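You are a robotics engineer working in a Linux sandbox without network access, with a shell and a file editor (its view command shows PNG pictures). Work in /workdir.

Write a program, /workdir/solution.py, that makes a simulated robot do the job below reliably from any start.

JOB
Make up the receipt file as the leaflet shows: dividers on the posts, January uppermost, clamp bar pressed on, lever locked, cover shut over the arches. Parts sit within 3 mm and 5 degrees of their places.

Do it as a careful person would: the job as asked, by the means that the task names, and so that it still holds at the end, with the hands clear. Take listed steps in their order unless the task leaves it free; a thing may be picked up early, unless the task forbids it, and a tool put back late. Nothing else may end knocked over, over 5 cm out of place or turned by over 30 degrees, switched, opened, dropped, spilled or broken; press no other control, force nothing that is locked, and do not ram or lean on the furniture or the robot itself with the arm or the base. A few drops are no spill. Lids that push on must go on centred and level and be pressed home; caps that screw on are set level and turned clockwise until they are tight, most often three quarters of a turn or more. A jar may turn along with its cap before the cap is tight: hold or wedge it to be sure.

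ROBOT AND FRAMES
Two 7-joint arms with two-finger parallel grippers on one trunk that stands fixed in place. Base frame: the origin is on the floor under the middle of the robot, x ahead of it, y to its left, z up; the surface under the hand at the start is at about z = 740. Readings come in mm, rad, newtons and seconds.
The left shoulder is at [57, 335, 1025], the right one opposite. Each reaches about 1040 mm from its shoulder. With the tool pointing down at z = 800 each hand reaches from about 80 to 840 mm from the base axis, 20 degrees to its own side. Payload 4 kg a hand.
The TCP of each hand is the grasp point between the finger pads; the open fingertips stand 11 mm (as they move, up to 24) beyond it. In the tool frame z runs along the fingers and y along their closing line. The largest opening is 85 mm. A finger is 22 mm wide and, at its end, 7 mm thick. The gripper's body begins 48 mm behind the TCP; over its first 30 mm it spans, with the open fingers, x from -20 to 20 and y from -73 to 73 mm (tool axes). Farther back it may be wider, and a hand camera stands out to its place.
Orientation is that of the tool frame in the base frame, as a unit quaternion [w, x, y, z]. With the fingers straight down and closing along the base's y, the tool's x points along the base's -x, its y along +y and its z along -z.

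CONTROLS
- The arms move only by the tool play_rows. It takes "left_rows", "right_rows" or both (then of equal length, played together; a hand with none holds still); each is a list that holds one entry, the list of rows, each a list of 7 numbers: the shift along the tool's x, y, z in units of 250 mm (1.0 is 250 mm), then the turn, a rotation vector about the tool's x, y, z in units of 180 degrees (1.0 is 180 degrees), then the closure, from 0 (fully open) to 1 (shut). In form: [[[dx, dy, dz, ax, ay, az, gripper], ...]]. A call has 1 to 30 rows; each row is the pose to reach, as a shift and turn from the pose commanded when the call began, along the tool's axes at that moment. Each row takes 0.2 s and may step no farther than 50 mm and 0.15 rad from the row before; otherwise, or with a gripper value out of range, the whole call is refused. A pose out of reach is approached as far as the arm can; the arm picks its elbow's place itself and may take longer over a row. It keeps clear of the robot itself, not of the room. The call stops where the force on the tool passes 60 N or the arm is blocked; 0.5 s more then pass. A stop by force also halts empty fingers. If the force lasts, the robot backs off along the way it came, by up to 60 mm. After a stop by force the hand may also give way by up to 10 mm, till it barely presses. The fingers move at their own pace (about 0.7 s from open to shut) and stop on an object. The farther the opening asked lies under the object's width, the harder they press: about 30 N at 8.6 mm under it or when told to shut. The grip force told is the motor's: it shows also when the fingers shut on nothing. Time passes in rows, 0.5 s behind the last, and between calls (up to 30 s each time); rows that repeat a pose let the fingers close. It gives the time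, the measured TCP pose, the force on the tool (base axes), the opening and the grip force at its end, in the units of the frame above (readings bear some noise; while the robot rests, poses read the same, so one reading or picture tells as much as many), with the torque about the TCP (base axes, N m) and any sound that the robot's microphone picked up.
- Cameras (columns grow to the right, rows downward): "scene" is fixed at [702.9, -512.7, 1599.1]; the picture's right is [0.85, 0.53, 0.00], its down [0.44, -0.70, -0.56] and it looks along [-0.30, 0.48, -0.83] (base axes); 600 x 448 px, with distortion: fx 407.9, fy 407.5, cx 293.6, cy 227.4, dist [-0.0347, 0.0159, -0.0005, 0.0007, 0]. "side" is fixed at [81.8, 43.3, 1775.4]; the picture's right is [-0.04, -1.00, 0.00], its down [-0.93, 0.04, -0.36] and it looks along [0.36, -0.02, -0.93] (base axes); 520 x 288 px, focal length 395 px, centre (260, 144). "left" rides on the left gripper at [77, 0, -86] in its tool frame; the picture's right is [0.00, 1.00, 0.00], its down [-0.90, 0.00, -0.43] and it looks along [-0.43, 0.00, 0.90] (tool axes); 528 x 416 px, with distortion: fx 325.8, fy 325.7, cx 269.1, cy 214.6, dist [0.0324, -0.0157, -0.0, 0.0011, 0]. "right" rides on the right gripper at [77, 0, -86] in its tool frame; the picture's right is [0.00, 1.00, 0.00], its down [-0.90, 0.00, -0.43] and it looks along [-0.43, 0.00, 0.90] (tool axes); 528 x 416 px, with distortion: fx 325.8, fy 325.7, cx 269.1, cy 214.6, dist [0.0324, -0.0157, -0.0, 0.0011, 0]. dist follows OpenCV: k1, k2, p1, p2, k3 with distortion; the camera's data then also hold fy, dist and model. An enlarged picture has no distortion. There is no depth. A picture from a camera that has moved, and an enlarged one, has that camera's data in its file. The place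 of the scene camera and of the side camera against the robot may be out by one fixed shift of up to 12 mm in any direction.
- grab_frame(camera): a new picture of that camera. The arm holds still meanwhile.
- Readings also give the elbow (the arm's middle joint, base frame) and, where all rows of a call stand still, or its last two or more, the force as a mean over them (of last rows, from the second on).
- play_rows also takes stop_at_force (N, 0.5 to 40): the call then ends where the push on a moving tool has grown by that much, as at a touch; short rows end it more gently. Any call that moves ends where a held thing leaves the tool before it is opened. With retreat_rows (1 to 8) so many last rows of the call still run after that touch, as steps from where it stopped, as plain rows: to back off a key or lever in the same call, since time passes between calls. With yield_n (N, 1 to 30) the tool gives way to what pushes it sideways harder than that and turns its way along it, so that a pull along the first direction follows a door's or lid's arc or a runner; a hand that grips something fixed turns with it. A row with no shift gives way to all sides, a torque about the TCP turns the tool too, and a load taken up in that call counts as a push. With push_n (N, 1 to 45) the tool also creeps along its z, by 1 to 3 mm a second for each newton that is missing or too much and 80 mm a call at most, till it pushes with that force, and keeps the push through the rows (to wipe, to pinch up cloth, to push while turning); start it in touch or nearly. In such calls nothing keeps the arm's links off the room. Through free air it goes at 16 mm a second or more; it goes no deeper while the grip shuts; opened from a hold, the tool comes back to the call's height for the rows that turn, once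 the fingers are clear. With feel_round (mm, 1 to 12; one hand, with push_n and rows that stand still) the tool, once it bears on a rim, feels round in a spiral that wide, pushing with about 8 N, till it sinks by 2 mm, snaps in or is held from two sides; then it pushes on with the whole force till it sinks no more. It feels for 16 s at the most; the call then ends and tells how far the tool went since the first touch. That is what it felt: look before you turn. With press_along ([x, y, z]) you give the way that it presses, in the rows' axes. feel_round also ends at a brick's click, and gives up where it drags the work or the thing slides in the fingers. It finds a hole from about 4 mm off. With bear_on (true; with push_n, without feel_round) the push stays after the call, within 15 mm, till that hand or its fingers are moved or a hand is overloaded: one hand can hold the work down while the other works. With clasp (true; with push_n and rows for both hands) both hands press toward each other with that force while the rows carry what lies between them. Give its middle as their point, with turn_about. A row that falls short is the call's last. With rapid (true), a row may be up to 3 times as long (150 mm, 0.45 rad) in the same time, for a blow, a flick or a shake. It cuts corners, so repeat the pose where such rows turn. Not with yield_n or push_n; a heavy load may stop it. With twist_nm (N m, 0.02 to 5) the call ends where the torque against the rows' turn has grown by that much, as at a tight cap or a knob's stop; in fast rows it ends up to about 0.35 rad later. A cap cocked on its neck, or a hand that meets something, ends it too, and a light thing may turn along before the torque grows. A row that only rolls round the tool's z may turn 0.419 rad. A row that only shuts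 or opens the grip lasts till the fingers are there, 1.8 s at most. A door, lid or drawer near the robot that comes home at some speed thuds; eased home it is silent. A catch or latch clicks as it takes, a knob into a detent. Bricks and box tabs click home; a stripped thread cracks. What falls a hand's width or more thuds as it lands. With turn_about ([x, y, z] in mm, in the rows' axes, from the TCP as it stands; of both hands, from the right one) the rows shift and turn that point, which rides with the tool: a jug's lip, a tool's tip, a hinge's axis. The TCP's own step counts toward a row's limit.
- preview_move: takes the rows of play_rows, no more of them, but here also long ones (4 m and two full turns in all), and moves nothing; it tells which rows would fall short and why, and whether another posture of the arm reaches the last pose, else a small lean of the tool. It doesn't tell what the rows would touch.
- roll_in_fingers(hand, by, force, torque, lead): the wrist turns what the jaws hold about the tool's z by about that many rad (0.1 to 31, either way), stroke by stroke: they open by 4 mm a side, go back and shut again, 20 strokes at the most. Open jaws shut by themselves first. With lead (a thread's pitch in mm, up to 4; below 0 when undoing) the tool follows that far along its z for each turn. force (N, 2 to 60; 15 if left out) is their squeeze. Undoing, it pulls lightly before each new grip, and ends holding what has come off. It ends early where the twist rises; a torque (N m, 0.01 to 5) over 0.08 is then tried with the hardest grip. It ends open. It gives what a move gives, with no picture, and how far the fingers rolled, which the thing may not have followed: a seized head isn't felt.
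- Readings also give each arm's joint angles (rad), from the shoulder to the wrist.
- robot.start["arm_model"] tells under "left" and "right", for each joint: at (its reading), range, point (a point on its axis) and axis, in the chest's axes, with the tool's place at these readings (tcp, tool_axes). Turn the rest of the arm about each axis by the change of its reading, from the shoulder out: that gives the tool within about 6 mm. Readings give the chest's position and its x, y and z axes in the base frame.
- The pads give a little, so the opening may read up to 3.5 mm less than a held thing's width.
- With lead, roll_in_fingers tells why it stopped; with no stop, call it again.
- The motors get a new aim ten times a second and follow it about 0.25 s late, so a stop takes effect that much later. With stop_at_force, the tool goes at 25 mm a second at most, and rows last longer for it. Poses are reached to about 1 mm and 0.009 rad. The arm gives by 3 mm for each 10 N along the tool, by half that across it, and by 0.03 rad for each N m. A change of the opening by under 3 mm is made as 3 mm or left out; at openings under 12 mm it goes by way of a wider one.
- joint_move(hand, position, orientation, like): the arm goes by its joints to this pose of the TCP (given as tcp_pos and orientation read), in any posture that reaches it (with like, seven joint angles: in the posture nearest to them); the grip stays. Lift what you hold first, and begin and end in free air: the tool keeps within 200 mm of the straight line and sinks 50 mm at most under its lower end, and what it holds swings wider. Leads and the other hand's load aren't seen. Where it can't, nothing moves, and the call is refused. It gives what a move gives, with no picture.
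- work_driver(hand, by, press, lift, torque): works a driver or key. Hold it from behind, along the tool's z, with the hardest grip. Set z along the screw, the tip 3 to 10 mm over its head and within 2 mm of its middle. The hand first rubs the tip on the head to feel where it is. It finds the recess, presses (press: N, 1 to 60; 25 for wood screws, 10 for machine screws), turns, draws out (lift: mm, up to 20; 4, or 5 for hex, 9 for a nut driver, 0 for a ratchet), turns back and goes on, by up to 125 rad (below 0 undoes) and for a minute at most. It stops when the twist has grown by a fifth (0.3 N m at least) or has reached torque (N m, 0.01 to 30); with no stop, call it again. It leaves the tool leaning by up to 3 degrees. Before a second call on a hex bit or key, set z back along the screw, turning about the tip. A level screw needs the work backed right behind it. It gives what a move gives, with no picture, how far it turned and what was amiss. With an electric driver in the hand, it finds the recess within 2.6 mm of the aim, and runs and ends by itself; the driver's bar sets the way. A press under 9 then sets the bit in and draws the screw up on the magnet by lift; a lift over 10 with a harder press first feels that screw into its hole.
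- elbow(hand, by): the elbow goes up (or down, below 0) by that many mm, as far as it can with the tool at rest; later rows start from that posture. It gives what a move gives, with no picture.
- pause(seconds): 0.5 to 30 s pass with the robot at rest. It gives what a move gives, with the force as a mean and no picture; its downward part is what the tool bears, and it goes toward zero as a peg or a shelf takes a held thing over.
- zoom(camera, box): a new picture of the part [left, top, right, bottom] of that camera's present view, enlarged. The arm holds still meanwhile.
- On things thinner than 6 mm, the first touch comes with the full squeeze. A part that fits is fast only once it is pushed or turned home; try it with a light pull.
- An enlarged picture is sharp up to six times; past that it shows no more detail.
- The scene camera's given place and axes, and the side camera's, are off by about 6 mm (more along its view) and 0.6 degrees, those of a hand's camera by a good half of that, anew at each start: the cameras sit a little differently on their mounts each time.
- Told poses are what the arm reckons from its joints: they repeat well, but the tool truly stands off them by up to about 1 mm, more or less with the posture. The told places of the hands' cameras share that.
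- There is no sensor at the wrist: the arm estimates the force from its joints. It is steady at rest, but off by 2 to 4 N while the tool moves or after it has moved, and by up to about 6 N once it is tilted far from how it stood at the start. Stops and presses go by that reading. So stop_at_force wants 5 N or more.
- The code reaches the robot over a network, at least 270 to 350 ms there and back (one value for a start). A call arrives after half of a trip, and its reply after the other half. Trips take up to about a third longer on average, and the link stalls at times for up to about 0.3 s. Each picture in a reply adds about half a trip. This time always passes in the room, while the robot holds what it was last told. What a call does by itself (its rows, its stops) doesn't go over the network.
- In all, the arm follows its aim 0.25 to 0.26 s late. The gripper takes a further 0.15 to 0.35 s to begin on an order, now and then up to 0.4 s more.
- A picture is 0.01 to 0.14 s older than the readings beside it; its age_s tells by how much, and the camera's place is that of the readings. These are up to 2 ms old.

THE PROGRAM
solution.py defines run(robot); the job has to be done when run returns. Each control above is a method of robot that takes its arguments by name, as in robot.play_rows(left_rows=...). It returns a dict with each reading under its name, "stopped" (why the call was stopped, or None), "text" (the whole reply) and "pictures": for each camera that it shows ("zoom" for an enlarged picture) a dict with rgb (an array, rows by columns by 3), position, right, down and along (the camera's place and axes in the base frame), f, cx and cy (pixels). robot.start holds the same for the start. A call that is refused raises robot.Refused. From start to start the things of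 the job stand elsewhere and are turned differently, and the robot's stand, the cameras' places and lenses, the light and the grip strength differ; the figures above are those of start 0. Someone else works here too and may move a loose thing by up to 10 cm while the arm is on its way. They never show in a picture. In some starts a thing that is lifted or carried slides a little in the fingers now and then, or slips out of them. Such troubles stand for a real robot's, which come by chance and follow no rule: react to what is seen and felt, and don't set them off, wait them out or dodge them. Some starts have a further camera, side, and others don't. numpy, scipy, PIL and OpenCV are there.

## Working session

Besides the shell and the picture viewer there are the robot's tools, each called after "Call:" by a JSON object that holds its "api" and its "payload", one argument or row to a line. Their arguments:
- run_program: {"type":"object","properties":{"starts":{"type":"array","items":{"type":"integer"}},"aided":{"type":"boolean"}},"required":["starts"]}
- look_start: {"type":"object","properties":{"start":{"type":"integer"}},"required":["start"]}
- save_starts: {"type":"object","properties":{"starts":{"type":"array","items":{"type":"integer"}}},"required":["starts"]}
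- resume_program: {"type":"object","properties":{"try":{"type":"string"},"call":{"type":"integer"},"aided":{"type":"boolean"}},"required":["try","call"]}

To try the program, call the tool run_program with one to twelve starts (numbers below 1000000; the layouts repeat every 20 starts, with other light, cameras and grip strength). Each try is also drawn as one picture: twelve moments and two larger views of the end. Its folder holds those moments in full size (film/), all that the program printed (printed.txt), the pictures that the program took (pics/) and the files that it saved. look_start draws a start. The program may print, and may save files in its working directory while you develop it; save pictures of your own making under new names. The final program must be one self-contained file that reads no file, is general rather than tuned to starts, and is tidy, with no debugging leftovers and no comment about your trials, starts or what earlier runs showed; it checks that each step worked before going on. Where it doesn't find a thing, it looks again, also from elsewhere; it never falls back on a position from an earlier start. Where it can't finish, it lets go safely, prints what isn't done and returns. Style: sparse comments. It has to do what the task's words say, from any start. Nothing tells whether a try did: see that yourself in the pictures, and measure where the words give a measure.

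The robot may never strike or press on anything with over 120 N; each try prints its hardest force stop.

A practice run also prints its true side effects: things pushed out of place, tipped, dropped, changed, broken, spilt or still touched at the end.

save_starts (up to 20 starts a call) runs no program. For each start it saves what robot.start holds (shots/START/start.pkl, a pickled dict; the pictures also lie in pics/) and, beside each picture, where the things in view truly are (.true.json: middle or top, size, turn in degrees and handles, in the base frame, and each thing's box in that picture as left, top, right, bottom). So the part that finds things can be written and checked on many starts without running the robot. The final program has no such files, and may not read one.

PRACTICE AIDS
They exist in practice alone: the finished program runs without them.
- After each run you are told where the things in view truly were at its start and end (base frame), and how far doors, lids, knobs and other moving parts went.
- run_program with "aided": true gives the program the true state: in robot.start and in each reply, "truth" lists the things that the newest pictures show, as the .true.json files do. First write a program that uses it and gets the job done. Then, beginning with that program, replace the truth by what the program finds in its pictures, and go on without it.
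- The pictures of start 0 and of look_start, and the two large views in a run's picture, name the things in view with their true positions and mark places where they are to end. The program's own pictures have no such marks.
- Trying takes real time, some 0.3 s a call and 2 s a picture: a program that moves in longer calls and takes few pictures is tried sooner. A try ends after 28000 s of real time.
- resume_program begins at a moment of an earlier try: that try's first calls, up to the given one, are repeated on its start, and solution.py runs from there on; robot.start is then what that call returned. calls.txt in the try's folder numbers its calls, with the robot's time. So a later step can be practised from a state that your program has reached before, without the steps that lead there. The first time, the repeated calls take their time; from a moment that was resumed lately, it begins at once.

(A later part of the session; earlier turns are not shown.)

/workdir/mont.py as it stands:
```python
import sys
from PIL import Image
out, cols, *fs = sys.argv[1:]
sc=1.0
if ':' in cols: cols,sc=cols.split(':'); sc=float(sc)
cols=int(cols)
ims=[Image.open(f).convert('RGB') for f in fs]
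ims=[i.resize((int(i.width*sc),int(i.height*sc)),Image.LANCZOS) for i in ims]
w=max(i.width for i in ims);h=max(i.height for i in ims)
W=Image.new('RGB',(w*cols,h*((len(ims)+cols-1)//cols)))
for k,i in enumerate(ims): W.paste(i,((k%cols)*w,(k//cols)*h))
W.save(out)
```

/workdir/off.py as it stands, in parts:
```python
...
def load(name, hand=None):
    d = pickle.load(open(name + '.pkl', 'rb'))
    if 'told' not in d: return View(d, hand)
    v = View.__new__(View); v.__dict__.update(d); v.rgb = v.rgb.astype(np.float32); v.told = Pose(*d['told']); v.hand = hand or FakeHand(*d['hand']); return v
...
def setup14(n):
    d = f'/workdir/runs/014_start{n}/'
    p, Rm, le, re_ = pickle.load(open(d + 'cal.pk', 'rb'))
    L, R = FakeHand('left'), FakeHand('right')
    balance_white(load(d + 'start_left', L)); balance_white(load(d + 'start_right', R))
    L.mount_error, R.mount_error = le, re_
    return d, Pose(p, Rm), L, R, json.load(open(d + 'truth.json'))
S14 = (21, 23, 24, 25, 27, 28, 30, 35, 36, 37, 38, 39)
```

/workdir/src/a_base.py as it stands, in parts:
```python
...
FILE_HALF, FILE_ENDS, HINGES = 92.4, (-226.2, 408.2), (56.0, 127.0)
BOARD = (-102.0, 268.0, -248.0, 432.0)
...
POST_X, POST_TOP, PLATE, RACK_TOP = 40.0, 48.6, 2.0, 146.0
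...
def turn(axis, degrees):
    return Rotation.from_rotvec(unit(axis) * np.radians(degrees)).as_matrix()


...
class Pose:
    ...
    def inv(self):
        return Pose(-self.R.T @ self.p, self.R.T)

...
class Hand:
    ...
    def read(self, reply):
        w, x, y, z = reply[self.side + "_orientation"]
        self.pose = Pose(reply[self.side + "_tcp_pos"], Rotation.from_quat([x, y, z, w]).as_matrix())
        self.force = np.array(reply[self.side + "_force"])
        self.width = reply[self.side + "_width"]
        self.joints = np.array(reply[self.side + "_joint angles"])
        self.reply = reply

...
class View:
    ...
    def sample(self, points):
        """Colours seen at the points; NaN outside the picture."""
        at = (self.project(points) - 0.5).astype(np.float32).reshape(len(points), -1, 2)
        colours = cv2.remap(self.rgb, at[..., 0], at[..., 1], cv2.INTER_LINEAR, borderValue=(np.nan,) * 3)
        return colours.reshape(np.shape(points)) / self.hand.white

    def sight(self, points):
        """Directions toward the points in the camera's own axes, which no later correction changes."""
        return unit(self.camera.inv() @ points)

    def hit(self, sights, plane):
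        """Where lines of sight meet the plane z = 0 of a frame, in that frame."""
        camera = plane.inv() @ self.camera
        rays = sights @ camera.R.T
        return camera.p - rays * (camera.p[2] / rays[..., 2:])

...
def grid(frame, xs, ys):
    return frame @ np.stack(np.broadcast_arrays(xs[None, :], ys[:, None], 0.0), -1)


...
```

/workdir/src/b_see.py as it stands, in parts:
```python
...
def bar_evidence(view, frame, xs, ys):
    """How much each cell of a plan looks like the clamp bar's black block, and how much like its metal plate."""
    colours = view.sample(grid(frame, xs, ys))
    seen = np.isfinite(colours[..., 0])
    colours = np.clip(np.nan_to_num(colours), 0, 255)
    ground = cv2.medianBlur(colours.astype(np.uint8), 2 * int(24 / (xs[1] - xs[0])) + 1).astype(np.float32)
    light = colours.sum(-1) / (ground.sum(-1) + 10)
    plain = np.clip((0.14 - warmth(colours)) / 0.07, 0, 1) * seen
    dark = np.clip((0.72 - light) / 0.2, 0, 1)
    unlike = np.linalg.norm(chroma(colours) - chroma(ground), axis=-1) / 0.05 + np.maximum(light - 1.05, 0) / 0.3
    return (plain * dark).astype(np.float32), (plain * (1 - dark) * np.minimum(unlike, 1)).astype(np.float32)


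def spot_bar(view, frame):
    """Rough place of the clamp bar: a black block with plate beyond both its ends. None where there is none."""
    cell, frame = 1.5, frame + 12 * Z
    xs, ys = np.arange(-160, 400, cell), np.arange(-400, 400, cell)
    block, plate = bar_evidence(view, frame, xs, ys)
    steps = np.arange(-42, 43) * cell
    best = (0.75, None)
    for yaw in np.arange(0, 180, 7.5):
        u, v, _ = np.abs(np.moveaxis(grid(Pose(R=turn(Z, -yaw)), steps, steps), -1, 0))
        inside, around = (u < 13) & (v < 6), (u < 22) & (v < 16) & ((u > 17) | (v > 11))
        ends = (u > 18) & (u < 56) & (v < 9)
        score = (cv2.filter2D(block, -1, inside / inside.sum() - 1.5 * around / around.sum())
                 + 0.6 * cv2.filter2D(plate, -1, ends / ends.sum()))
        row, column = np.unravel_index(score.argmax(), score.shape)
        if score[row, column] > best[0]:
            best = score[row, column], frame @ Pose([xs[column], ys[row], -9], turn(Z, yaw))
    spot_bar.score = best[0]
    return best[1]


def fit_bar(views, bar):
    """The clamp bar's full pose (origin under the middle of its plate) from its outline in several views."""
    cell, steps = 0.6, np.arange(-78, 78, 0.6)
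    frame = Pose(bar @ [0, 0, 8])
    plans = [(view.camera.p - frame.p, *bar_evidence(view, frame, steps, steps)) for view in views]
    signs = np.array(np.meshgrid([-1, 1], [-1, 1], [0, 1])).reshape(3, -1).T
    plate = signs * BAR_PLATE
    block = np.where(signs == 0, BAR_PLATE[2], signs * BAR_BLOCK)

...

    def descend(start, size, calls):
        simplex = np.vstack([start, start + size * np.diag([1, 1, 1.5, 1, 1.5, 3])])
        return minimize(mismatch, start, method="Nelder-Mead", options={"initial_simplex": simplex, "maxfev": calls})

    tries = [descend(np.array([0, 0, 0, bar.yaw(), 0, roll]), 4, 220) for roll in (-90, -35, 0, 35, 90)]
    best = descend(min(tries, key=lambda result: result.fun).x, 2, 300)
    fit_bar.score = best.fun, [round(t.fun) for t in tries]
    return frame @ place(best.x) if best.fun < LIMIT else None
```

```bash
cd /workdir && cat dev.py off.py build.sh t7.py && cat d4.py
```

```text
import pickle, os, time
from PIL import Image
def fmt(P): return f"{P.p.round(2)} rv {np.degrees(rotvec(P.R)).round(2)}"
def info(h, tag=''):
    print(tag, h.side[0], 't', h.reply.get('clock'), 'aim', h.aim.p.round(1), 'd', (h.pose.p - h.aim.p).round(1), np.degrees(rotvec(h.pose.R @ h.aim.R.T)).round(2), 'F', h.force, 'M', h.reply[h.side + '_moment'], 'w', h.width, (h.reply['stopped'] or '')[:60], *[l for l in h.reply['text'].split('\n') if 'sound' in l or 'heard' in l])
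def keep(name, view):
    Image.fromarray(view.rgb.astype(np.uint8)).save(name + '.png')
    d = dict(view.__dict__); d['rgb'] = view.rgb.astype(np.uint8); d['hand'] = (view.hand.side, view.hand.mount_error, view.hand.white); d['told'] = (view.told.p, view.told.R)
    pickle.dump(d, open(name + '.pkl', 'wb')); return view
def truth(robot, *names, cam='side'):
    r = robot.grab_frame(camera=cam)
    for t in r.get('truth', []):
        if any(n in t['name'] for n in names): print('   truth', {k: v for k, v in t.items() if k in ('name', 'centre', 'yaw', 'tilt', 'now', 'foot_top_z')})
def resumed(robot, layout, ref):
    """hands for a resumed run; ref = a kept view name for each side's mount error"""
    st = pickle.load(open(f'/workdir/shots/{layout}/start.pkl', 'rb'))
    for k in st:
        if k not in robot.start: robot.start[k] = st[k]
    r = robot.pause(seconds=0.5)
    out = []
    for side, name in zip(('left', 'right'), ref):
        h = Hand(robot, side); h.read(r); h.aim = h.pose; h.opening = min(85, h.width)
        d = pickle.load(open(name + '.pkl', 'rb'))['hand']; h.mount_error = d[1]
        if len(d) > 2: h.white = d[2]
        out.append(h)
    return out
def tru(robot, name, cams=('side', 'scene', 'left', 'right')):
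    for c in cams:
        try: r = robot.grab_frame(camera=c)
        except robot.Refused: continue
        for t in r.get('truth', []):
            if t['name'] == name: return t
import glob, pickle
for _f in sorted(glob.glob('/workdir/src/*.py')): exec(compile(open(_f).read(), _f, 'exec'))
exec(open('/workdir/dev.py').read())
class FakeHand:
    def __init__(s, side, e=None, w=None): s.side = side; s.mount_error = np.zeros(6) if e is None else e; s.white = np.ones(3, np.float32) if w is None else w
def load(name, hand=None):
    d = pickle.load(open(name + '.pkl', 'rb'))
    if 'told' not in d: return View(d, hand)
    v = View.__new__(View); v.__dict__.update(d); v.rgb = v.rgb.astype(np.float32); v.told = Pose(*d['told']); v.hand = hand or FakeHand(*d['hand']); return v
def plan(view, frame, xr, yr, res=4, g=10, gain=1.3):
    im = np.nan_to_num(view.sample(grid(frame, np.arange(*xr, 1 / res), np.arange(yr[1], yr[0], -1 / res))))
    im = (255 * (im / 255) ** (1 / gain)).astype(np.uint8).copy()
    if g:
        ov = im.copy()
        for a in np.arange(np.ceil(xr[0] / g) * g, xr[1], g):
            x = int(round((a - xr[0]) * res)); cv2.line(ov, (x, 0), (x, im.shape[0]), (0, 255, 255), 1); cv2.putText(im, str(int(a)), (x + 2, 10), 0, 0.35, (255, 255, 0))
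        for a in np.arange(np.ceil(yr[0] / g) * g, yr[1], g):
            y = int(round((yr[1] - a) * res)); cv2.line(ov, (0, y), (im.shape[1], y), (0, 255, 255), 1); cv2.putText(im, str(int(a)), (2, y - 2), 0, 0.35, (255, 255, 0))
        im = cv2.addWeighted(im, 0.8, ov, 0.2, 0)
    return im
np.set_printoptions(suppress=True, linewidth=200)

def tool_of(v):
    a=np.radians(25.5)
    return v.told@Pose(CAMERA_AT,np.column_stack([Y,[-np.cos(a),0,-np.sin(a)],[-np.sin(a),0,np.cos(a)]])).inv()
import json

def setup14(n):
    d = f'/workdir/runs/014_start{n}/'
    p, Rm, le, re_ = pickle.load(open(d + 'cal.pk', 'rb'))
    L, R = FakeHand('left'), FakeHand('right')
    balance_white(load(d + 'start_left', L)); balance_white(load(d + 'start_right', R))
    L.mount_error, R.mount_error = le, re_
    return d, Pose(p, Rm), L, R, json.load(open(d + 'truth.json'))
S14 = (21, 23, 24, 25, 27, 28, 30, 35, 36, 37, 38, 39)
#!/bin/bash
cat src/*.py ${1:+dev.py} "$@" > solution.py
from off import *
import off; off.LIMIT=1e9; ims=[]
for n in S14:
    d,F,L,R,T=setup14(n); t=T['clamp bar']
    t0=time.time(); B=spot_bar(load(d+'bar_over',R),F); s1=spot_bar.score; t1=time.time()
    if B is None: B=spot_bar(load(d+'r_rack',R),F); s1=spot_bar.score
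    B2=spot_bar(load(d+'l_top',L),F)
    msg=f"{n} spot {s1:.2f} {(B@[0,0,8]-t['centre']).round(1)} {(B.yaw()-t['yaw'])%180-90:.0f} L {spot_bar.score:.2f} {B2 and (B2@[0,0,8]-t['centre']).round(0)}"
    if n!=35:
        vs=[load(d+k,R) for k in ('bar_top','bar_obl')]
        t2=time.time(); B=fit_bar(vs,B)
        msg+=f" | fit {fit_bar.score[0]:.0f} {fit_bar.score[1]} {(B@[0,0,8]-t['centre']).round(1)} yaw {(B.yaw()-t['yaw'])%180-90:.1f} tilt {np.degrees(np.arccos(B.R[2,2])):.0f}/{t['tilt']}  {t1-t0:.1f}s {time.time()-t2:.1f}s"
        st=np.arange(-78,78,.6); row=[]
        for v in vs:
            b,p=bar_evidence(v,Pose(t['centre']),st,st); row.append((np.dstack([b,p,p*0])*255).astype(np.uint8))
        ims.append(np.vstack(row))
    print(msg)
ims.append(ims[0]*0)
Image.fromarray(np.vstack([np.hstack(ims[:6]),np.hstack(ims[6:])])).save('tmp/m.png')

SLOTS = ['orange', 'purple', 'green', 'yellow', 'blue', 'pink']
def run(robot):
    L, R = Hand(robot, 'left'), Hand(robot, 'right')
    views = [keep('start_' + h.side, View(robot.start['pictures'][h.side], h)) for h in (L, R)]
    F = spot_file(views)
    R.jump(F @ view_pose([40, -170, 420], -Z, Y), RIGHT_POSTURE); views.append(keep('r_over', R.look()))
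    L.jump(F @ view_pose([20, 240, 420], -Z, -Y), LEFT_POSTURE); views.append(keep('l_over', L.look()))
    L.move(F @ view_pose([-20, -10, 400], -Z, -Y)); v = keep('l_top', L.look()); views.append(v)
    R.move(F @ view_pose([186, 150, 380], [0, 0.35, -1], Y)); rv = keep('r_rack', R.look()); views.append(rv)
    F = rack = calibrate(F, views, [L, R]); print(fmt(F), L.mount_error.round(2), R.mount_error.round(2))
    truth(robot, 'filing board')
    a = np.radians(20)
    grip = Pose([0, -202, 6], tool_axes([0, np.cos(a), -np.sin(a)], Z))
    for level, name in enumerate(DIVIDERS):
        k = SLOTS.index(name)
        D = rack @ Pose([129 + 22 * k, 393 - 30 * k, RACK_TOP])
        G = D @ grip
        R.opening = 12
        R.move(Pose([*R.aim.p[:2], max(R.aim.p[2], G.p[2] + 40)], R.aim.R), G.ahead(-45) + 40 * Z); info(R, name)
        w = keep(name + '_look', R.look())
        keep(name + '_lookz', R.zoom(w, D @ [0, -110, 0], 1.6))
        truth(robot, name, cam='right')
        R.move(G.ahead(-45)); R.settle(G.ahead(-45), within=0.8)
        R.move(G, step=12, stop_at_force=6); info(R)
        R.grip(0); info(R, 'shut')
        hold = R.pose.inv() @ D @ Pose([-0.5, -11, -74], turn(Y, -90))
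        R.move(G + 40 * Z, step=15); info(R, 'lifted')
        def at(x, y, z): return F @ Pose([x, y, z], turn(X, -15)) @ hold.inv()
        stage = at(0, -35, POST_TOP + 12)
        out = rack @ Pose([(rack.inv() @ G.p)[0], -229, 207], grip.R)
        R.move(G + [0, -100, 60], out, stage + 30 * Z, stage); info(R, 'stage'); print(R.joints)
        if R.width < 0.5: print('LOST'); truth(robot, 'divider'); return
        v = keep(name + '_stagef', L.look())
        F2 = follow_file(v, F); print('file', F2 and fmt(F2)); F = F2 or F
        for tag, goal in (('stage', (0, -0.4, POST_TOP + 5)), ('hover', (0, -0.4, POST_TOP + 5))):
            z = keep(f'{name}_{tag}', L.zoom(v, F @ [0, -25, POST_TOP], 3))
            S = fit_sheet(z, R.pose @ hold, name); print(tag, 'pred', fmt(F.inv() @ R.pose @ hold), 'seen', S and fmt(F.inv() @ S))
            if S is None: truth(robot, 'divider'); return
            hold = R.pose.inv() @ S
            holes = hold @ [[-40, 0, 0], [40, 0, 0]]
            if tag == 'stage': R.move(at(*goal), step=15)
            R.settle(at(*goal), holes)
        R.move(at(0, -0.4, POST_TOP - 6), at(0, 0, 8.5 + level), step=5, stop_at_force=5); info(R, 'down')
        if level < 2: truth(robot, name)
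        R.grip(12)
        if level < 2:
            truth(robot, name); R.move(R.aim.ahead(-20), step=15); truth(robot, name); R.move(R.aim.ahead(-35), step=15)
        else: R.move(R.aim.ahead(-55), step=15)
        info(R, 'away')
        z = keep(name + '_done', L.zoom(v, F @ [0, -25, 0], 2.5))
        S = fit_sheet(z, F + (PLATE + 1 + level) * Z, name); print('lies', S and fmt(F.inv() @ S))
        truth(robot, name)
```

```bash
cd /workdir && cat d6.py d7.py d8.py && echo ------- && cat d9.py && echo ------ && cat d11.py
```

```text
def run(robot):
    print([k for k in robot.start if k in ('arm_model', 'chest position')])
    L, R = resumed(robot, 6, ['/workdir/runs/013_start6/yellow_done', '/workdir/runs/013_start6/yellow_look'])
    F = Pose([383.26, -222.91, 750], turn(Z, -0.09))
    t = tru(robot, 'clamp bar'); print(t)
    B = Pose(np.array(t['centre']) - 8 * Z, turn(Z, t['yaw'] + 90))
    if B.R[1, 0] < 0: B = B @ Pose(R=turn(Z, 180))
    R.opening = 42
    G = B @ Pose([0, 0, 5 + FINGERTIP], tool_axes(-Z, -Y))
    R.move(R.aim + 60 * Z); R.move(G + 150 * Z); info(R); print(R.joints)
    R.move(G + 25 * Z); R.settle(G + 25 * Z); R.move(G, step=8, stop_at_force=6); info(R)
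    R.grip(0); info(R, 'shut')
    hold = R.pose.inv() @ B
    S = F @ Pose([0, -90, 8.5])
    R.move(G + 50 * Z, (S + 40 * Z) @ hold.inv(), (S + 6 * Z) @ hold.inv()); info(R); print(R.joints)
    R.move((S + -3 * Z) @ hold.inv(), step=2, stop_at_force=5); info(R, 'set'); print(fmt(F.inv() @ R.pose @ hold))
    R.grip(42); R.move(R.aim + 40 * Z)
    truth(robot, 'bar', 'yellow')
    a = np.radians(35)
    G = S @ Pose([0, 0, 9.3], tool_axes([0, np.sin(a), -np.cos(a)], -Y)).ahead(-FINGERTIP)
    R.move(G.ahead(-25)); R.settle(G.ahead(-25)); R.move(G, step=8, stop_at_force=6); info(R); print(R.joints)
    R.grip(0); info(R, 'shut')
    hold = R.pose.inv() @ S
    def at(x, y, z): return F @ Pose([x, y, z]) @ hold.inv()
    R.move(at(0, -90, 60), at(0, -30, POST_TOP + 5)); info(R)
    v = keep('stagef', L.look()); F = follow_file(v, F) or F; print(fmt(F))
    keep('stage', L.zoom(v, F @ [0, -15, POST_TOP], 4)); print(fmt(F.inv() @ R.pose @ hold))
    R.move(at(0, 0, POST_TOP + 4), step=15); R.settle(at(0, 0, POST_TOP + 4)); info(R)
    keep('hover', L.zoom(v, F @ [0, 0, POST_TOP], 4)); print(fmt(F.inv() @ R.pose @ hold)); keep('hover_r', R.look())
    truth(robot, 'bar', 'yellow')
    pickle.dump((F.p, F.R, hold.p, hold.R), open('state.pk', 'wb'))

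def run(robot):
    d = '/workdir/runs/015_start6/'
    L, R = resumed(robot, 6, [d + 'hover', d + 'hover_r']); R.opening = 0
    Fp, FR, hp, hR = pickle.load(open(d + 'state.pk', 'rb')); F, hold = Pose(Fp, FR), Pose(hp, hR)
    v = L.look()
    def at(x, y, z): return F @ Pose([x, y, z]) @ hold.inv()
    def now(): return (F.inv() @ R.pose @ hold).p.round(2)
    for i in range(1):
        B = fit_plate(L.zoom(v, F @ [0, 0, POST_TOP], 4), R.pose @ hold); print(fmt(F.inv() @ B))
        hold = R.pose.inv() @ B
        R.settle(at(0, 0, POST_TOP + 3), hold @ [[-40, 0, 0], [40, 0, 0]])
    for z in (42, 30, 20, 14, 11, 9, 7, 5):
        stop = R.move(at(0, 0, z), step=3, stop_at_force=12); info(R, f'z{z}'); print(now())
        if stop:
            truth(robot, 'bar', 'yellow')
    R.play([R.aim] * 3, push_n=28); info(R, 'push'); print(now()); print(R.reply['text'][:600])
    truth(robot, 'bar', 'yellow')
    R.grip(40); info(R); R.move(R.aim.ahead(-60)); info(R)
    truth(robot, 'bar', 'yellow')
    z = keep('done', L.zoom(v, F @ [0, 0, 10], 4))
    B = fit_plate(z, F + 8 * Z); print(B and fmt(F.inv() @ B))
    keep('done_r', R.look())

def run(robot):
    d = '/workdir/runs/015_start6/'
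    L, R = resumed(robot, 6, [d + 'hover', d + 'hover_r'])
    F = follow_file(L.look(), Pose([383.15, -222.5, 750])); print(fmt(F))
    R.grip(0)
    a = np.radians(20)
    hold = F @ Pose([0, -100, 8], tool_axes([0, np.sin(a), -np.cos(a)], -Y)).ahead(-FINGERTIP)
    R.move(hold + 40 * Z, hold + 9 * Z); R.move(hold + -4 * Z, step=3, stop_at_force=6); info(R)
    R.play([R.aim] * 3, push_n=20, bear_on=True, press_along=(-Z @ R.aim.R).tolist()); info(R, 'bear')
    print([k for k in R.reply if not k.startswith(('left', 'right'))])
    T = turn(Y, -10) @ tool_axes(-Z, X); corner = np.array([-11, 0, FINGERTIP])
    def at(angle, r=94):
        return F @ Pose(np.array([19, 8, 16]) + turn(Y, angle) @ [-r, 0, 2] - T @ corner, T)
    def now():
        p = F.inv() @ L.pose @ corner - [19, 0, 16]; return np.round([np.degrees(np.arctan2(p[2], -p[0])), np.hypot(p[0], p[2]), p[1]], 1)
    L.grip(0); L.move(at(78) + 100 * Z, at(78) + 30 * Z, at(76)); info(L); print(L.joints, now()); keep('l0', L.look())
    last = 76
    for ang in (66, 60, 45, 30, 18, 10, 5, 2, 0, -2, -4):
        stop = L.play([at(a) for a in np.linspace(last, ang, 6)[1:]] + [at(ang)] * 2, stop_at_force=25); last = ang
        t = tru(robot, 'receipt file lever', ('scene',))
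        print(ang, now(), L.force, L.reply.get('heard'), t and t['now'], (L.reply['stopped'] or '')[:30], R.force)
        if stop: break
    keep('l1', L.look())
    L.move(L.aim + 30 * Z, L.aim + 150 * Z); info(L); keep('l2', L.look())
    truth(robot, 'lever', 'arches', 'yellow')
    L.opening = 85; L.move(F @ view_pose([-20, -10, 400], -Z, -Y) + 60 * Y); v = keep('l3', L.look()); keep('l4', L.zoom(v, F @ [-20, 10, 20], 3))
-------

def run(robot):
    d = '/workdir/runs/015_start6/'
    L, R = resumed(robot, 6, [d + 'hover', d + 'hover_r']); L.opening = 85; R.opening = 0
    F = follow_file(L.look(), Pose([383.15, -222.5, 750])); print(fmt(F))
    def state():
        r = robot.grab_frame(camera='scene')['truth']
        return [t.get('now', t['centre']) for n in ('receipt file front board', 'receipt file spine', 'receipt file') for t in r if t['name'] == n]
    def heard(h): return [l for l in h.reply['text'].split('\n') if 'heard' in l]
    TIP = np.array([0, -42.6, 11])
    def finger(tip, tilt):
        T = turn(X, -tilt) @ tool_axes(-Z, X)
        return F @ Pose(np.array(tip) - T @ TIP, T)
    def tip(): return (F.inv() @ L.pose @ TIP).round(2)
    L.move(finger([0, 413, 200], 4), finger([0, 413, 5], 4))
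    L.move(finger([0, 413, -6], 4), step=2, stop_at_force=5); print(tip())
    z = tip()[2]
    L.move(finger([0, 400, z], 4), step=2, stop_at_force=8); print(tip())
    y = tip()[1]
    radius = y - 127 - 5
    def arc(a):
        return finger([0, 127 + radius * np.cos(np.radians(a)), z + radius * np.sin(np.radians(a))], np.interp(a, [0, 40], [4, 10]))
    L.move(arc(0)); print(tip())
    for i, (a0, a1) in enumerate([(0, 20), (20, 50), (50, 80), (80, 99)]):
        L.play([arc(a) for a in np.linspace(a0, a1, 12)[1:]]); print(a1, L.force, np.hypot(tip()[1] - 127, tip()[2] + 1).round(1), state(), heard(L))
    print(L.joints); assert not L.move(L.aim + 15 * Z, L.aim + 30 * Z + 40 * Y, F @ Pose([0, 330, 340], L.aim.R)); print(state())
    R.move(R.aim + 40 * Z); print(state())
    def cage(a, back=0):
        edge = np.array([0, 56, -1]) + turn(X, a) @ [0, 17.4, 276]
        return F @ Pose(edge, turn(X, np.interp(a, [0, 88], [15, 60])) @ tool_axes(-Z, X)).ahead(-10 - back)
    R.opening = 30
    assert not R.move(F @ Pose([0, -100, 330], R.aim.R), cage(0, 45)); info(R); print(R.joints); v = keep('c0', R.look())
    pickle.dump((F.p, F.R), open('state.pk', 'wb'))
    R.move(cage(0), step=12); info(R); print(state())
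    for a0, a1 in ((0, 8), (8, 20), (20, 45), (45, 70), (70, 80), (80, 86)):
        R.play([cage(a) for a in np.linspace(a0, a1, 10)[1:]]); print(a1, R.force, state(), heard(R), R.reply['stopped']); keep(f'c{a1}', R.look())
    R.move(R.aim + -25 * Y, step=5); print(state(), heard(R)); keep('c_out', R.look())
    R.opening = 0
    P = F @ Pose([0, 17, 64], turn(X, 11) @ tool_axes(-Z, X)).ahead(-FINGERTIP)
    R.move(R.aim + 100 * Z, P.ahead(-70), P.ahead(-25)); print(state())
    R.move(P.ahead(5), step=3, stop_at_force=6); info(R); print(fmt(P.inv() @ R.pose), state())
    for n in (10, 18, 26):
        R.play([R.aim] * 3, push_n=n); info(R); print(fmt(P.inv() @ R.pose), state())
    R.move(P.ahead(-100)); print(state())
    L.move(F @ view_pose([-20, 60, 400], -Z, -Y)); keep('end', L.look())
------

def run(robot):
    d = '/workdir/runs/015_start6/'
    L, R = resumed(robot, 6, [d + 'hover', d + 'hover_r']); L.opening = 85
    F = Pose(*pickle.load(open('/workdir/runs/022_start6/state.pk', 'rb')))
    def state():
        r = robot.grab_frame(camera='scene')['truth']
        return [t.get('now', t['centre']) for n in ('receipt file front board', 'receipt file spine', 'receipt file', 'receipt file upper eyelet spring') for t in r if t['name'] == n]
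    def heard(h): return [l for l in h.reply['text'].split('\n') if 'heard' in l or 'reach' in l]
    def edge(s, phi): return np.array([0, 56, -1]) + turn(X, s) @ (71 * Y) + turn(X, phi) @ (281.2 * Y)
    def jaws(s, phi, tilt, side=0):
        T = turn(X, tilt) @ tool_axes(-Z, X)
        return F @ Pose(edge(s, phi) - T @ [0, side, FINGERTIP - 15], T)
    R.opening = 44
    R.move(jaws(0, 99, 9).ahead(-30)); R.move(jaws(0, 99, 9), step=10, stop_at_force=6); info(R); R.grip(0); info(R); print(state())
    for k0, k1 in ((0, .3), (.3, .7), (.7, 1)):
        R.play([jaws(90 * min(1, 1.2 * k), 99 + 66 * k, 9 + 66 * k) for k in np.linspace(k0, k1, 10)[1:]]); print(k1, R.force, R.width, state(), heard(R), R.reply['stopped'])
    print(R.joints); R.opening = 16; R.move(jaws(90, 165, 75, 7), step=4); print(state()); keep('c0', R.look())
    for a0, a1 in ((165, 180), (180, 184), (184, 186), (186, 187)):
        R.play([jaws(90, a, 75, 7) for a in np.linspace(a0, a1, 8)[1:]], stop_at_force=6); print(a1, R.force, state(), heard(R), R.reply['stopped']); keep(f'c{a1}', R.look())
    R.move(R.aim + -25 * Y, step=5); print(state(), heard(R)); keep('c_out', R.look())
    v = L.look(); 
    R.opening = 0
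    print(R.joints)
    P = F @ Pose(edge(90, 191) + turn(X, 191) @ [0, -30, -1], turn(X, 11) @ tool_axes(-Z, X)).ahead(-FINGERTIP)
    R.move(R.aim + 70 * Z, P.ahead(-70), P.ahead(-40)); print(state())
    R.move(P.ahead(0), step=3, stop_at_force=6); print(R.force, (P.inv() @ R.pose).p.round(1), state(), heard(R))
    for n in (-12, -8, -4, 0, 3, 6):
        if n < (P.inv() @ R.aim).p[2]: continue
        stop = R.move(P.ahead(n), step=2, stop_at_force=15); print(n, R.force, (P.inv() @ R.pose).p.round(1), state(), heard(R))
        if R.force[2] > 22: break
    R.move(P.ahead(-100), P.ahead(-100) + [0, -200, 60]); print(state())
    L.move(F @ view_pose([0, 150, 300], [0, -0.5, -1], -Y)); v = keep('end', L.look()); keep('endz', L.zoom(v, F @ [0, 20, 60], 3))
```

```bash
cd /workdir && python - <<'EOF'
import re
s=open('src/b_see.py').read()
a=s.index('def spot_bar'); b=s.index('def fit_bar')
new='''def spot_bar(view, frame):
    """Likely places of the clamp bar, the best first: a black block with plate beyond both its ends."""
    cell, frame = 1.5, frame + 12 * Z
    xs, ys = np.arange(-200, 400, cell), np.arange(-400, 400, cell)
    block, plate = bar_evidence(view, frame, xs, ys)
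    steps, yaws, scores = np.arange(-42, 43) * cell, np.arange(0, 180, 7.5), []
    for yaw in yaws:
        u, v, _ = np.abs(np.moveaxis(grid(Pose(R=turn(Z, -yaw)), steps, steps), -1, 0))
        inside, around = (u < 13) & (v < 6), (u < 22) & (v < 16) & ((u > 17) | (v > 11))
        ends = (u > 18) & (u < 56) & (v < 9)
        scores.append(cv2.filter2D(block, -1, inside / inside.sum() - 1.5 * around / around.sum())
                      + 0.6 * cv2.filter2D(plate, -1, ends / ends.sum()))
    x, y = np.meshgrid(xs, ys)
    eyelets = (np.abs(np.abs(x) - POST_X) < 14) & (np.abs(y - 165) < 35)
    score = np.max(scores, 0) - 0.5 * (eyelets | (x > BOARD[1] + 20))
    places = []
    while len(places) < 3 and score.max() > 0.55:
        at = np.unravel_index(score.argmax(), score.shape)
        places.append(frame @ Pose([x[at], y[at], -9], turn(Z, yaws[np.argmax([s[at] for s in scores])])))
        places[-1].score = score[at]
        score[np.hypot(x - x[at], y - y[at]) < 40] = 0
    return places


'''
s=s[:a]+new+s[b:]
s=s.replace("best.fun < LIMIT","best.fun < -100")
open('src/b_see.py','w').write(s)
EOF
cat > t7.py <<'EOF'
from off import *
import sys
ims=[]
for n in (map(int,sys.argv[1:]) if sys.argv[1:] else S14):
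    d,F,L,R,T=setup14(n); t=T['clamp bar']; c=np.array(t['centre'])
    msg=f"{n}"
    for k,h in (('bar_over',R),('r_rack',R),('l_top',L)):
        P=spot_bar(load(d+k,h),F)
        msg+=f" {k}: "+' '.join(f"{'*' if np.linalg.norm((B.p-c)[:2])<12 else ''}{B.score:.2f}"+('' if np.linalg.norm((B.p-c)[:2])<12 else str((F.inv()@B.p)[:2].round())) for B in P)
        if k=='bar_over': B=P[0] if P else None
    print(msg)
    if n!=35:
        vs=[load(d+k,R) for k in ('bar_top','bar_obl')]
        t2=time.time(); B=fit_bar(vs,B)
        print(f"     fit {fit_bar.score[0]:.0f} {fit_bar.score[1]}", B and f"{(B@[0,0,8]-t['centre']).round(1)} yaw {(B.yaw()-t['yaw'])%180-90:.1f} tilt {np.degrees(np.arccos(B.R[2,2])):.0f}/{t['tilt']} {time.time()-t2:.1f}s")
EOF
python t7.py; cat d5.py | sed -n 1,60p
```

```text
21 bar_over: *1.45 1.06[252. 122.] 1.05[-122.  -44.] r_rack: 1.00[150. 311.] 0.93[-14. 148.] 0.92[223. 263.] l_top: *1.31 1.04[132.  59.] 0.95[-131.   93.]
     fit -444 [-173, -440, -439, -444, -199] [ 0.1 -0.3 -3.3] yaw 0.2 tilt 2/0 0.4s
23 bar_over: *1.35 1.03[ 288. -192.] 1.02[-122.  -43.] r_rack: 0.98[148. 298.] 0.97[-19. 131.] 0.91[150. 244.] l_top: *1.19 1.03[214. 127.] 0.97[139.  68.]
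     fit -473 [-179, -473, -473, -473, -222] [ 0.5  1.  -2.8] yaw -1.1 tilt 9/11 0.4s
24 bar_over: 1.03[ 288. -188.] *0.97 0.95[-124.  -56.] r_rack: 1.05[150. 305.] 0.94[-18. 136.] 0.94[252. 137.] l_top: 1.03[122.  56.] 0.97[189. 103.] 0.88[-133.  -52.]
     fit 0 [6, 54, 0, 1, 0] None
25 bar_over: *1.34 1.08[-124.    6.] 0.92[   1. -175.] r_rack: 1.00[ 43. 202.] 0.92[-18. 149.] 0.91[252. 103.] l_top: *1.38 0.99[130.  64.] 0.99[204. 119.]
     fit -438 [-99, -437, -438, -438, -194] [-0.2 -0.5 -1.9] yaw -0.5 tilt 1/0 0.4s
27 bar_over: *1.49 0.95[-125.  -56.] 0.93[ -95. -247.] r_rack: 0.98[149. 312.] 0.95[-26. 140.] 0.93[149. 252.] l_top: *1.42 0.96[136.  54.] 0.93[-185.  164.]
     fit -401 [-81, -400, -401, -398, -151] [ 0.   0.3 -2.1] yaw -0.2 tilt 1/0 0.4s
28 bar_over: *1.34 0.92[   8. -172.] 0.91[ -66. -229.] r_rack: 1.00[ 50. 206.] 0.99[ -6. 159.] 0.93[226. 278.] l_top: *1.07 0.99[137.  71.] 0.98[211. 131.]
     fit -472 [-303, -472, -472, -472, -298] [-1.5  1.  -1.9] yaw 3.6 tilt 32/37 0.4s
30 bar_over: *1.40 1.04[-132. -260.] 0.99[ -89. -253.] r_rack: 0.99[150. 314.] 0.96[-26. 129.] 0.93[150. 208.] l_top: *1.33 0.99[139.  64.] 0.96[220. 126.]
     fit -434 [-164, -434, -433, -432, -206] [ 0.9  1.2 -1.6] yaw 0.8 tilt 8/9 0.4s
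35 bar_over: 1.03[-124.  -20.] 0.90[ -79. -233.] 0.86[   1. -175.] r_rack: *1.01 0.95[ 42. 203.] 0.92[149. 292.] l_top: *1.12 1.06[-134.  -37.] 1.05[122.  64.]
36 bar_over: *1.40 1.04[252. 116.] 0.95[ -66. -295.] r_rack: 0.98[-23. 132.] 0.94[229. 284.] 0.89[151. 322.] l_top: *1.37 1.08[122.  60.] 0.95[194. 114.]
     fit -446 [-155, -446, -446, -444, -244] [ 0.1 -0.6 -2.1] yaw 0.1 tilt 6/7 0.4s
37 bar_over: *1.36 1.05[-126.  -60.] 0.96[  13. -170.] r_rack: 1.07[ 61. 210.] 1.05[151. 311.] 0.98[  4. 167.] l_top: *1.34 1.04[196. 126.] 1.04[130.  77.]
     fit -406 [-183, -404, -405, -406, -108] [-0.7  0.9 -2.4] yaw 0.1 tilt 3/0 0.4s
38 bar_over: *1.42 1.07[-124.  -46.] 0.90[-124.   29.] r_rack: 0.99[148. 320.] 0.94[ 44. 203.] 0.90[150. 276.] l_top: *1.03 1.03[128.  65.] 1.00[202. 122.]
     fit -513 [-192, -512, -512, -512, -229] [ 0.9  0.1 -1.4] yaw 0.9 tilt 15/14 0.4s
39 bar_over: *1.43 0.98[ -86. -238.] 0.93[253. 127.] r_rack: 1.00[148. 316.] 0.96[-23. 139.] 0.88[226. 278.] l_top: *1.38 1.07[122.  67.] 0.97[190. 121.]
     fit -498 [-127, -498, -498, -498, -225] [ 0.6  1.  -1.3] yaw 0.9 tilt 8/9 0.4s

import json
SLOTS = ['orange', 'purple', 'green', 'yellow', 'blue', 'pink']
def run(robot):
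    L, R = Hand(robot, 'left'), Hand(robot, 'right')
    views = [keep('start_' + h.side, View(robot.start['pictures'][h.side], h)) for h in (L, R)]
    F = spot_file(views)
    R.jump(F @ view_pose([40, -170, 420], -Z, Y), RIGHT_POSTURE); views.append(keep('r_over', R.look()))
    L.jump(F @ view_pose([20, 240, 420], -Z, -Y), LEFT_POSTURE); views.append(keep('l_over', L.look()))
    L.move(F @ view_pose([-20, -10, 400], -Z, -Y)); v = keep('l_top', L.look()); views.append(v)
    R.move(F @ view_pose([186, 150, 380], [0, 0.35, -1], Y)); rv = keep('r_rack', R.look()); views.append(rv)
    F = rack = calibrate(F, views, [L, R]); print(fmt(F), L.mount_error.round(2), R.mount_error.round(2))
    T = {}
    for c in ('side', 'scene'):
        try: T.update({t['name']: t for t in robot.grab_frame(camera=c)['truth']})
        except robot.Refused: pass
        if 'clamp bar' in T: break
    a = np.radians(20)
    grip = Pose([0, -202, 6], tool_axes([0, np.cos(a), -np.sin(a)], Z))
    for name in ('purple', 'yellow', 'orange'):
        k = SLOTS.index(name)
        D = rack @ Pose([129 + 22 * k, 393 - 30 * k, RACK_TOP])
        R.opening = 12
        R.move((D @ grip).ahead(-45) + 40 * Z)
        w = keep(name + '_look', R.look())
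        keep(name + '_lookz', R.zoom(w, D @ [0, -100, 0], 1.8))
    T.update({t['name']: t for t in robot.grab_frame(camera='right')['truth']})
    json.dump(T, open('truth.json', 'w'))
    b = np.array(T['clamp bar']['centre'])
    R.opening = 85
    R.move(R.aim + 40 * Z, F @ view_pose([150, -100, 400], -Z, Y)); keep('bar_over', R.look())
    keep('bar_l', L.zoom(v, b, 3))
    if b[1] < F.p[1] + 50:
        R.move(view_pose(b + [0, 0, 230], -Z, Y)); w = keep('bar_topf', R.look()); keep('bar_top', R.zoom(w, b, 2))
        R.move(view_pose(b + [-90, -90, 200], [90, 90, -200], Y)); w = R.look(); keep('bar_obl', R.zoom(w, b, 2))
    pickle.dump((F.p, F.R, L.mount_error, R.mount_error), open('cal.pk', 'wb'))
```

```bash
cd /workdir && python mont.py tmp/m.png 3 runs/014_start24/bar_over.png runs/014_start24/l_top.png runs/014_start24/r_over.png runs/014_start35/bar_over.png runs/014_start35/l_top.png runs/014_start35/r_over.png
```

```text
(no output)
```

View /workdir/tmp/m.png

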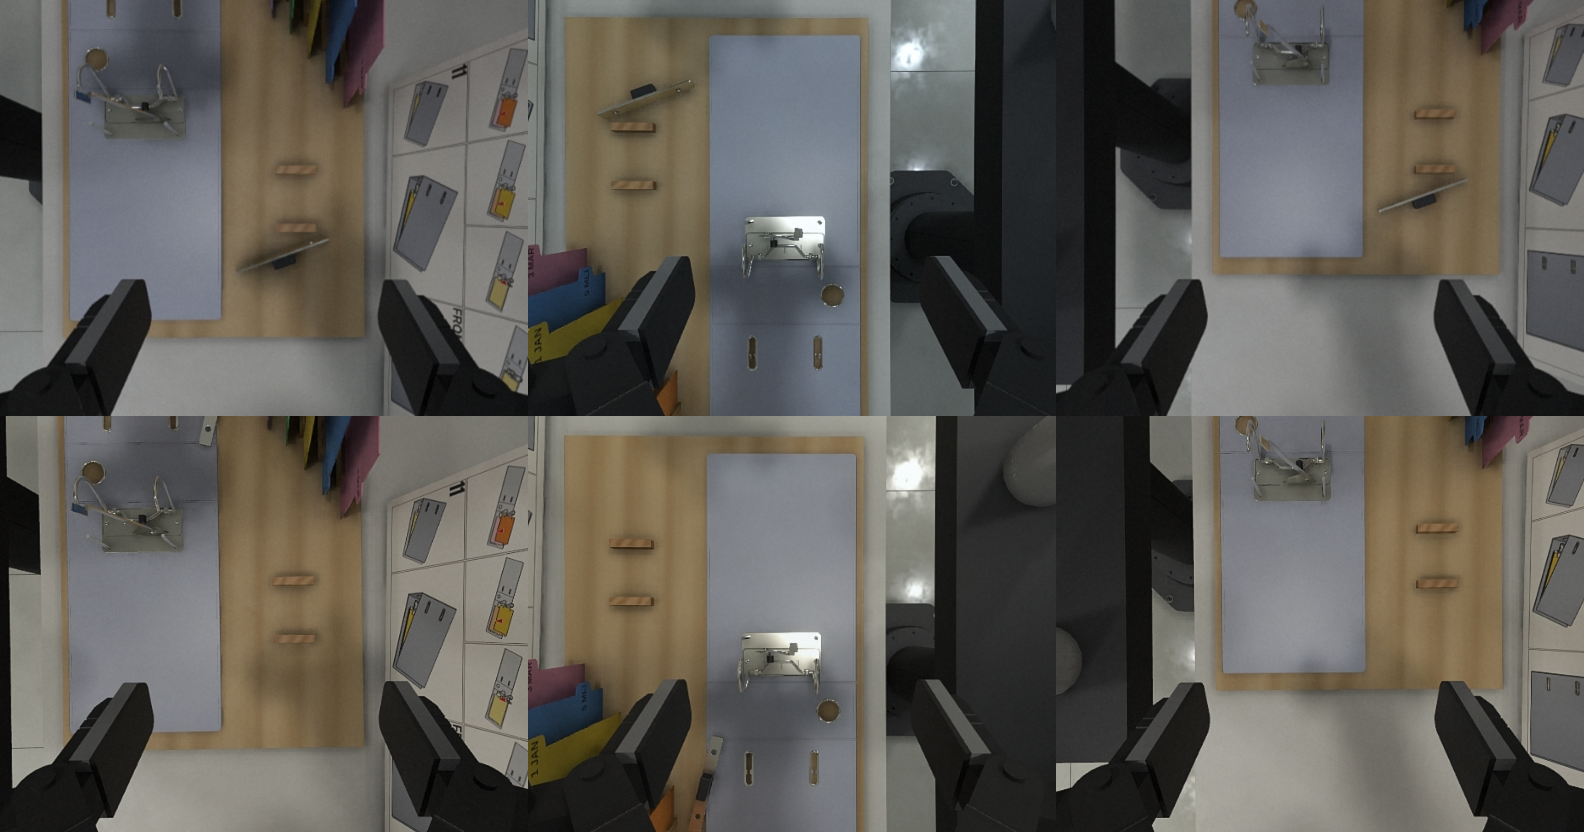

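```bash
cd /workdir && python - <<'EOF'
s=open('src/b_see.py').read()
s=s.replace('''    colours = view.sample(grid(frame, xs, ys))
    seen = np.isfinite(colours[..., 0])
    colours = np.clip(np.nan_to_num(colours), 0, 255)
''','''    points = grid(frame, xs, ys)
    colours = view.sample(points)
    seen = np.isfinite(colours[..., 0]) & ~view.behind_fingers(points)
    colours = np.clip(np.nan_to_num(colours), 0, 255)
''')
s=s.replace("xs, ys = np.arange(-200, 400, cell), np.arange(-400, 400, cell)","xs, ys = np.arange(-120, 400, cell), np.arange(-400, 400, cell)")
s=s.replace("(eyelets | (x > BOARD[1] + 20))","(eyelets | (x < -FILE_HALF) | (x > BOARD[1] + 10))")
s=s.replace("score.max() > 0.55","score.max() > 0.45")
open('src/b_see.py','w').write(s)
s=open('src/a_base.py').read()
s=s.replace('''    def hit(self''','''    def behind_fingers(self, points):
        x, y, z = np.moveaxis(self.sight(points), -1, 0)
        return (y > 0.16 * z) & (np.abs(x) > 0.32 * z)

    def hit(self''')
open('src/a_base.py','w').write(s)
EOF
python t7.py
```

```text
21 bar_over: *1.45 1.06[250. 120.] 0.58[12. 30.] r_rack: 1.01[150. 311.] 0.92[223. 264.] 0.87[250. 104.] l_top: *1.30 0.60[ 9. 24.] 0.60[  96. -250.]
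     fit -444 [-172, -439, -444, -444, -199] [ 0.2 -0.3 -3.3] yaw 0.2 tilt 2/0 0.4s
23 bar_over: *1.37 0.72[-72.  41.] 0.69[250. 119.] r_rack: 0.99[148. 301.] 0.92[148. 245.] 0.86[147. 199.] l_top: *1.18 0.57[-11.  14.] 0.46[81. 76.]
     fit -473 [-176, -469, -473, -459, -222] [ 0.5  1.1 -3. ] yaw -1.1 tilt 9/11 0.4s
24 bar_over: *0.97 0.75[-72.  41.] 0.63[250. 118.] r_rack: 1.05[150. 305.] 0.93[252. 137.] 0.92[150. 217.] l_top: *0.84 0.74[117.  49.] 0.70[-14.  16.]
     fit -210 [-61, -82, -56, -210, -206] [ 0.  -0.4 -1.1] yaw 0.2 tilt 90/96 0.4s
25 bar_over: *1.38 0.78[250. 112.] 0.71[-72.  42.] r_rack: 0.92[252. 101.] 0.90[228. 283.] 0.90[150. 308.] l_top: *1.38 0.61[15. 26.] 0.60[ -30. -252.]
     fit -439 [-107, -430, -439, -439, -195] [-0.2 -0.4 -1.6] yaw -0.5 tilt 2/0 0.4s
27 bar_over: *1.49 0.75[250. 114.] 0.67[-72.  42.] r_rack: 1.00[150. 314.] 0.92[150. 252.] 0.92[252. 131.] l_top: *1.42 0.58[13. 26.]
     fit -402 [-79, -402, -401, -401, -152] [-0.1  0.2 -2.3] yaw -0.5 tilt 1/0 0.4s
28 bar_over: *1.33 0.83[250. 120.] 0.66[-72.  42.] r_rack: 0.93[148. 315.] 0.91[226. 279.] 0.85[150. 255.] l_top: *1.07 0.65[-9. 14.] 0.60[  88. -256.]
     fit -472 [-469, -471, -472, -470, -300] [-1.5  0.7 -2.1] yaw 3.8 tilt 32/37 0.4s
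30 bar_over: *1.40 0.83[252. 116.] 0.72[-74.  40.] r_rack: 0.96[150. 314.] 0.91[148. 210.] 0.88[148. 274.] l_top: *1.32 0.58[12. 24.]
     fit -434 [-164, -431, -431, -434, -208] [ 1.   1.1 -1.5] yaw 0.8 tilt 7/9 0.4s
35 bar_over: 0.73[-74.  41.] 0.65[250. 119.] 0.61[ 3. 30.] r_rack: *0.98 0.91[148. 310.] 0.90[250. 101.] l_top: *1.12 0.61[-14.  14.] 0.60[ -21. -256.]
36 bar_over: *1.39 1.03[251. 116.] 0.59[12. 30.] r_rack: 0.94[230. 286.] 0.91[152. 322.] 0.87[261. 260.] l_top: *1.38 0.60[ -28. -252.] 0.60[  12. -252.]
     fit -446 [-155, -445, -446, -446, -244] [ 0.1 -0.4 -2.3] yaw 0.1 tilt 7/7 0.4s
37 bar_over: *1.36 0.76[249. 108.] 0.58[   8. -160.] r_rack: 1.02[151. 309.] 0.92[253. 155.] 0.91[148. 168.] l_top: *1.35 0.67[-15.  14.] 0.60[ -27. -253.]
     fit -406 [-182, -406, -405, -397, -108] [-0.9  0.9 -2.3] yaw 0.1 tilt 3/0 0.4s
38 bar_over: *1.42 0.89[250. 120.] 0.59[-64.  41.] r_rack: 0.99[148. 311.] 0.90[250. 104.] 0.89[148. 210.] l_top: *1.03 0.60[ -14. -254.] 0.60[  27. -255.]
     fit -513 [-193, -512, -513, -512, -230] [ 0.8  0.3 -1.5] yaw 0.9 tilt 14/14 0.4s
39 bar_over: *1.42 0.92[254. 125.] 0.58[10. 28.] r_rack: 0.96[148. 316.] 0.92[227. 281.] 0.86[149. 275.] l_top: *1.38 0.59[ 8. 26.] 0.50[269. -24.]
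     fit -499 [-127, -494, -499, -499, -222] [ 0.6  1.  -1.4] yaw 1.0 tilt 8/9 0.4s
```

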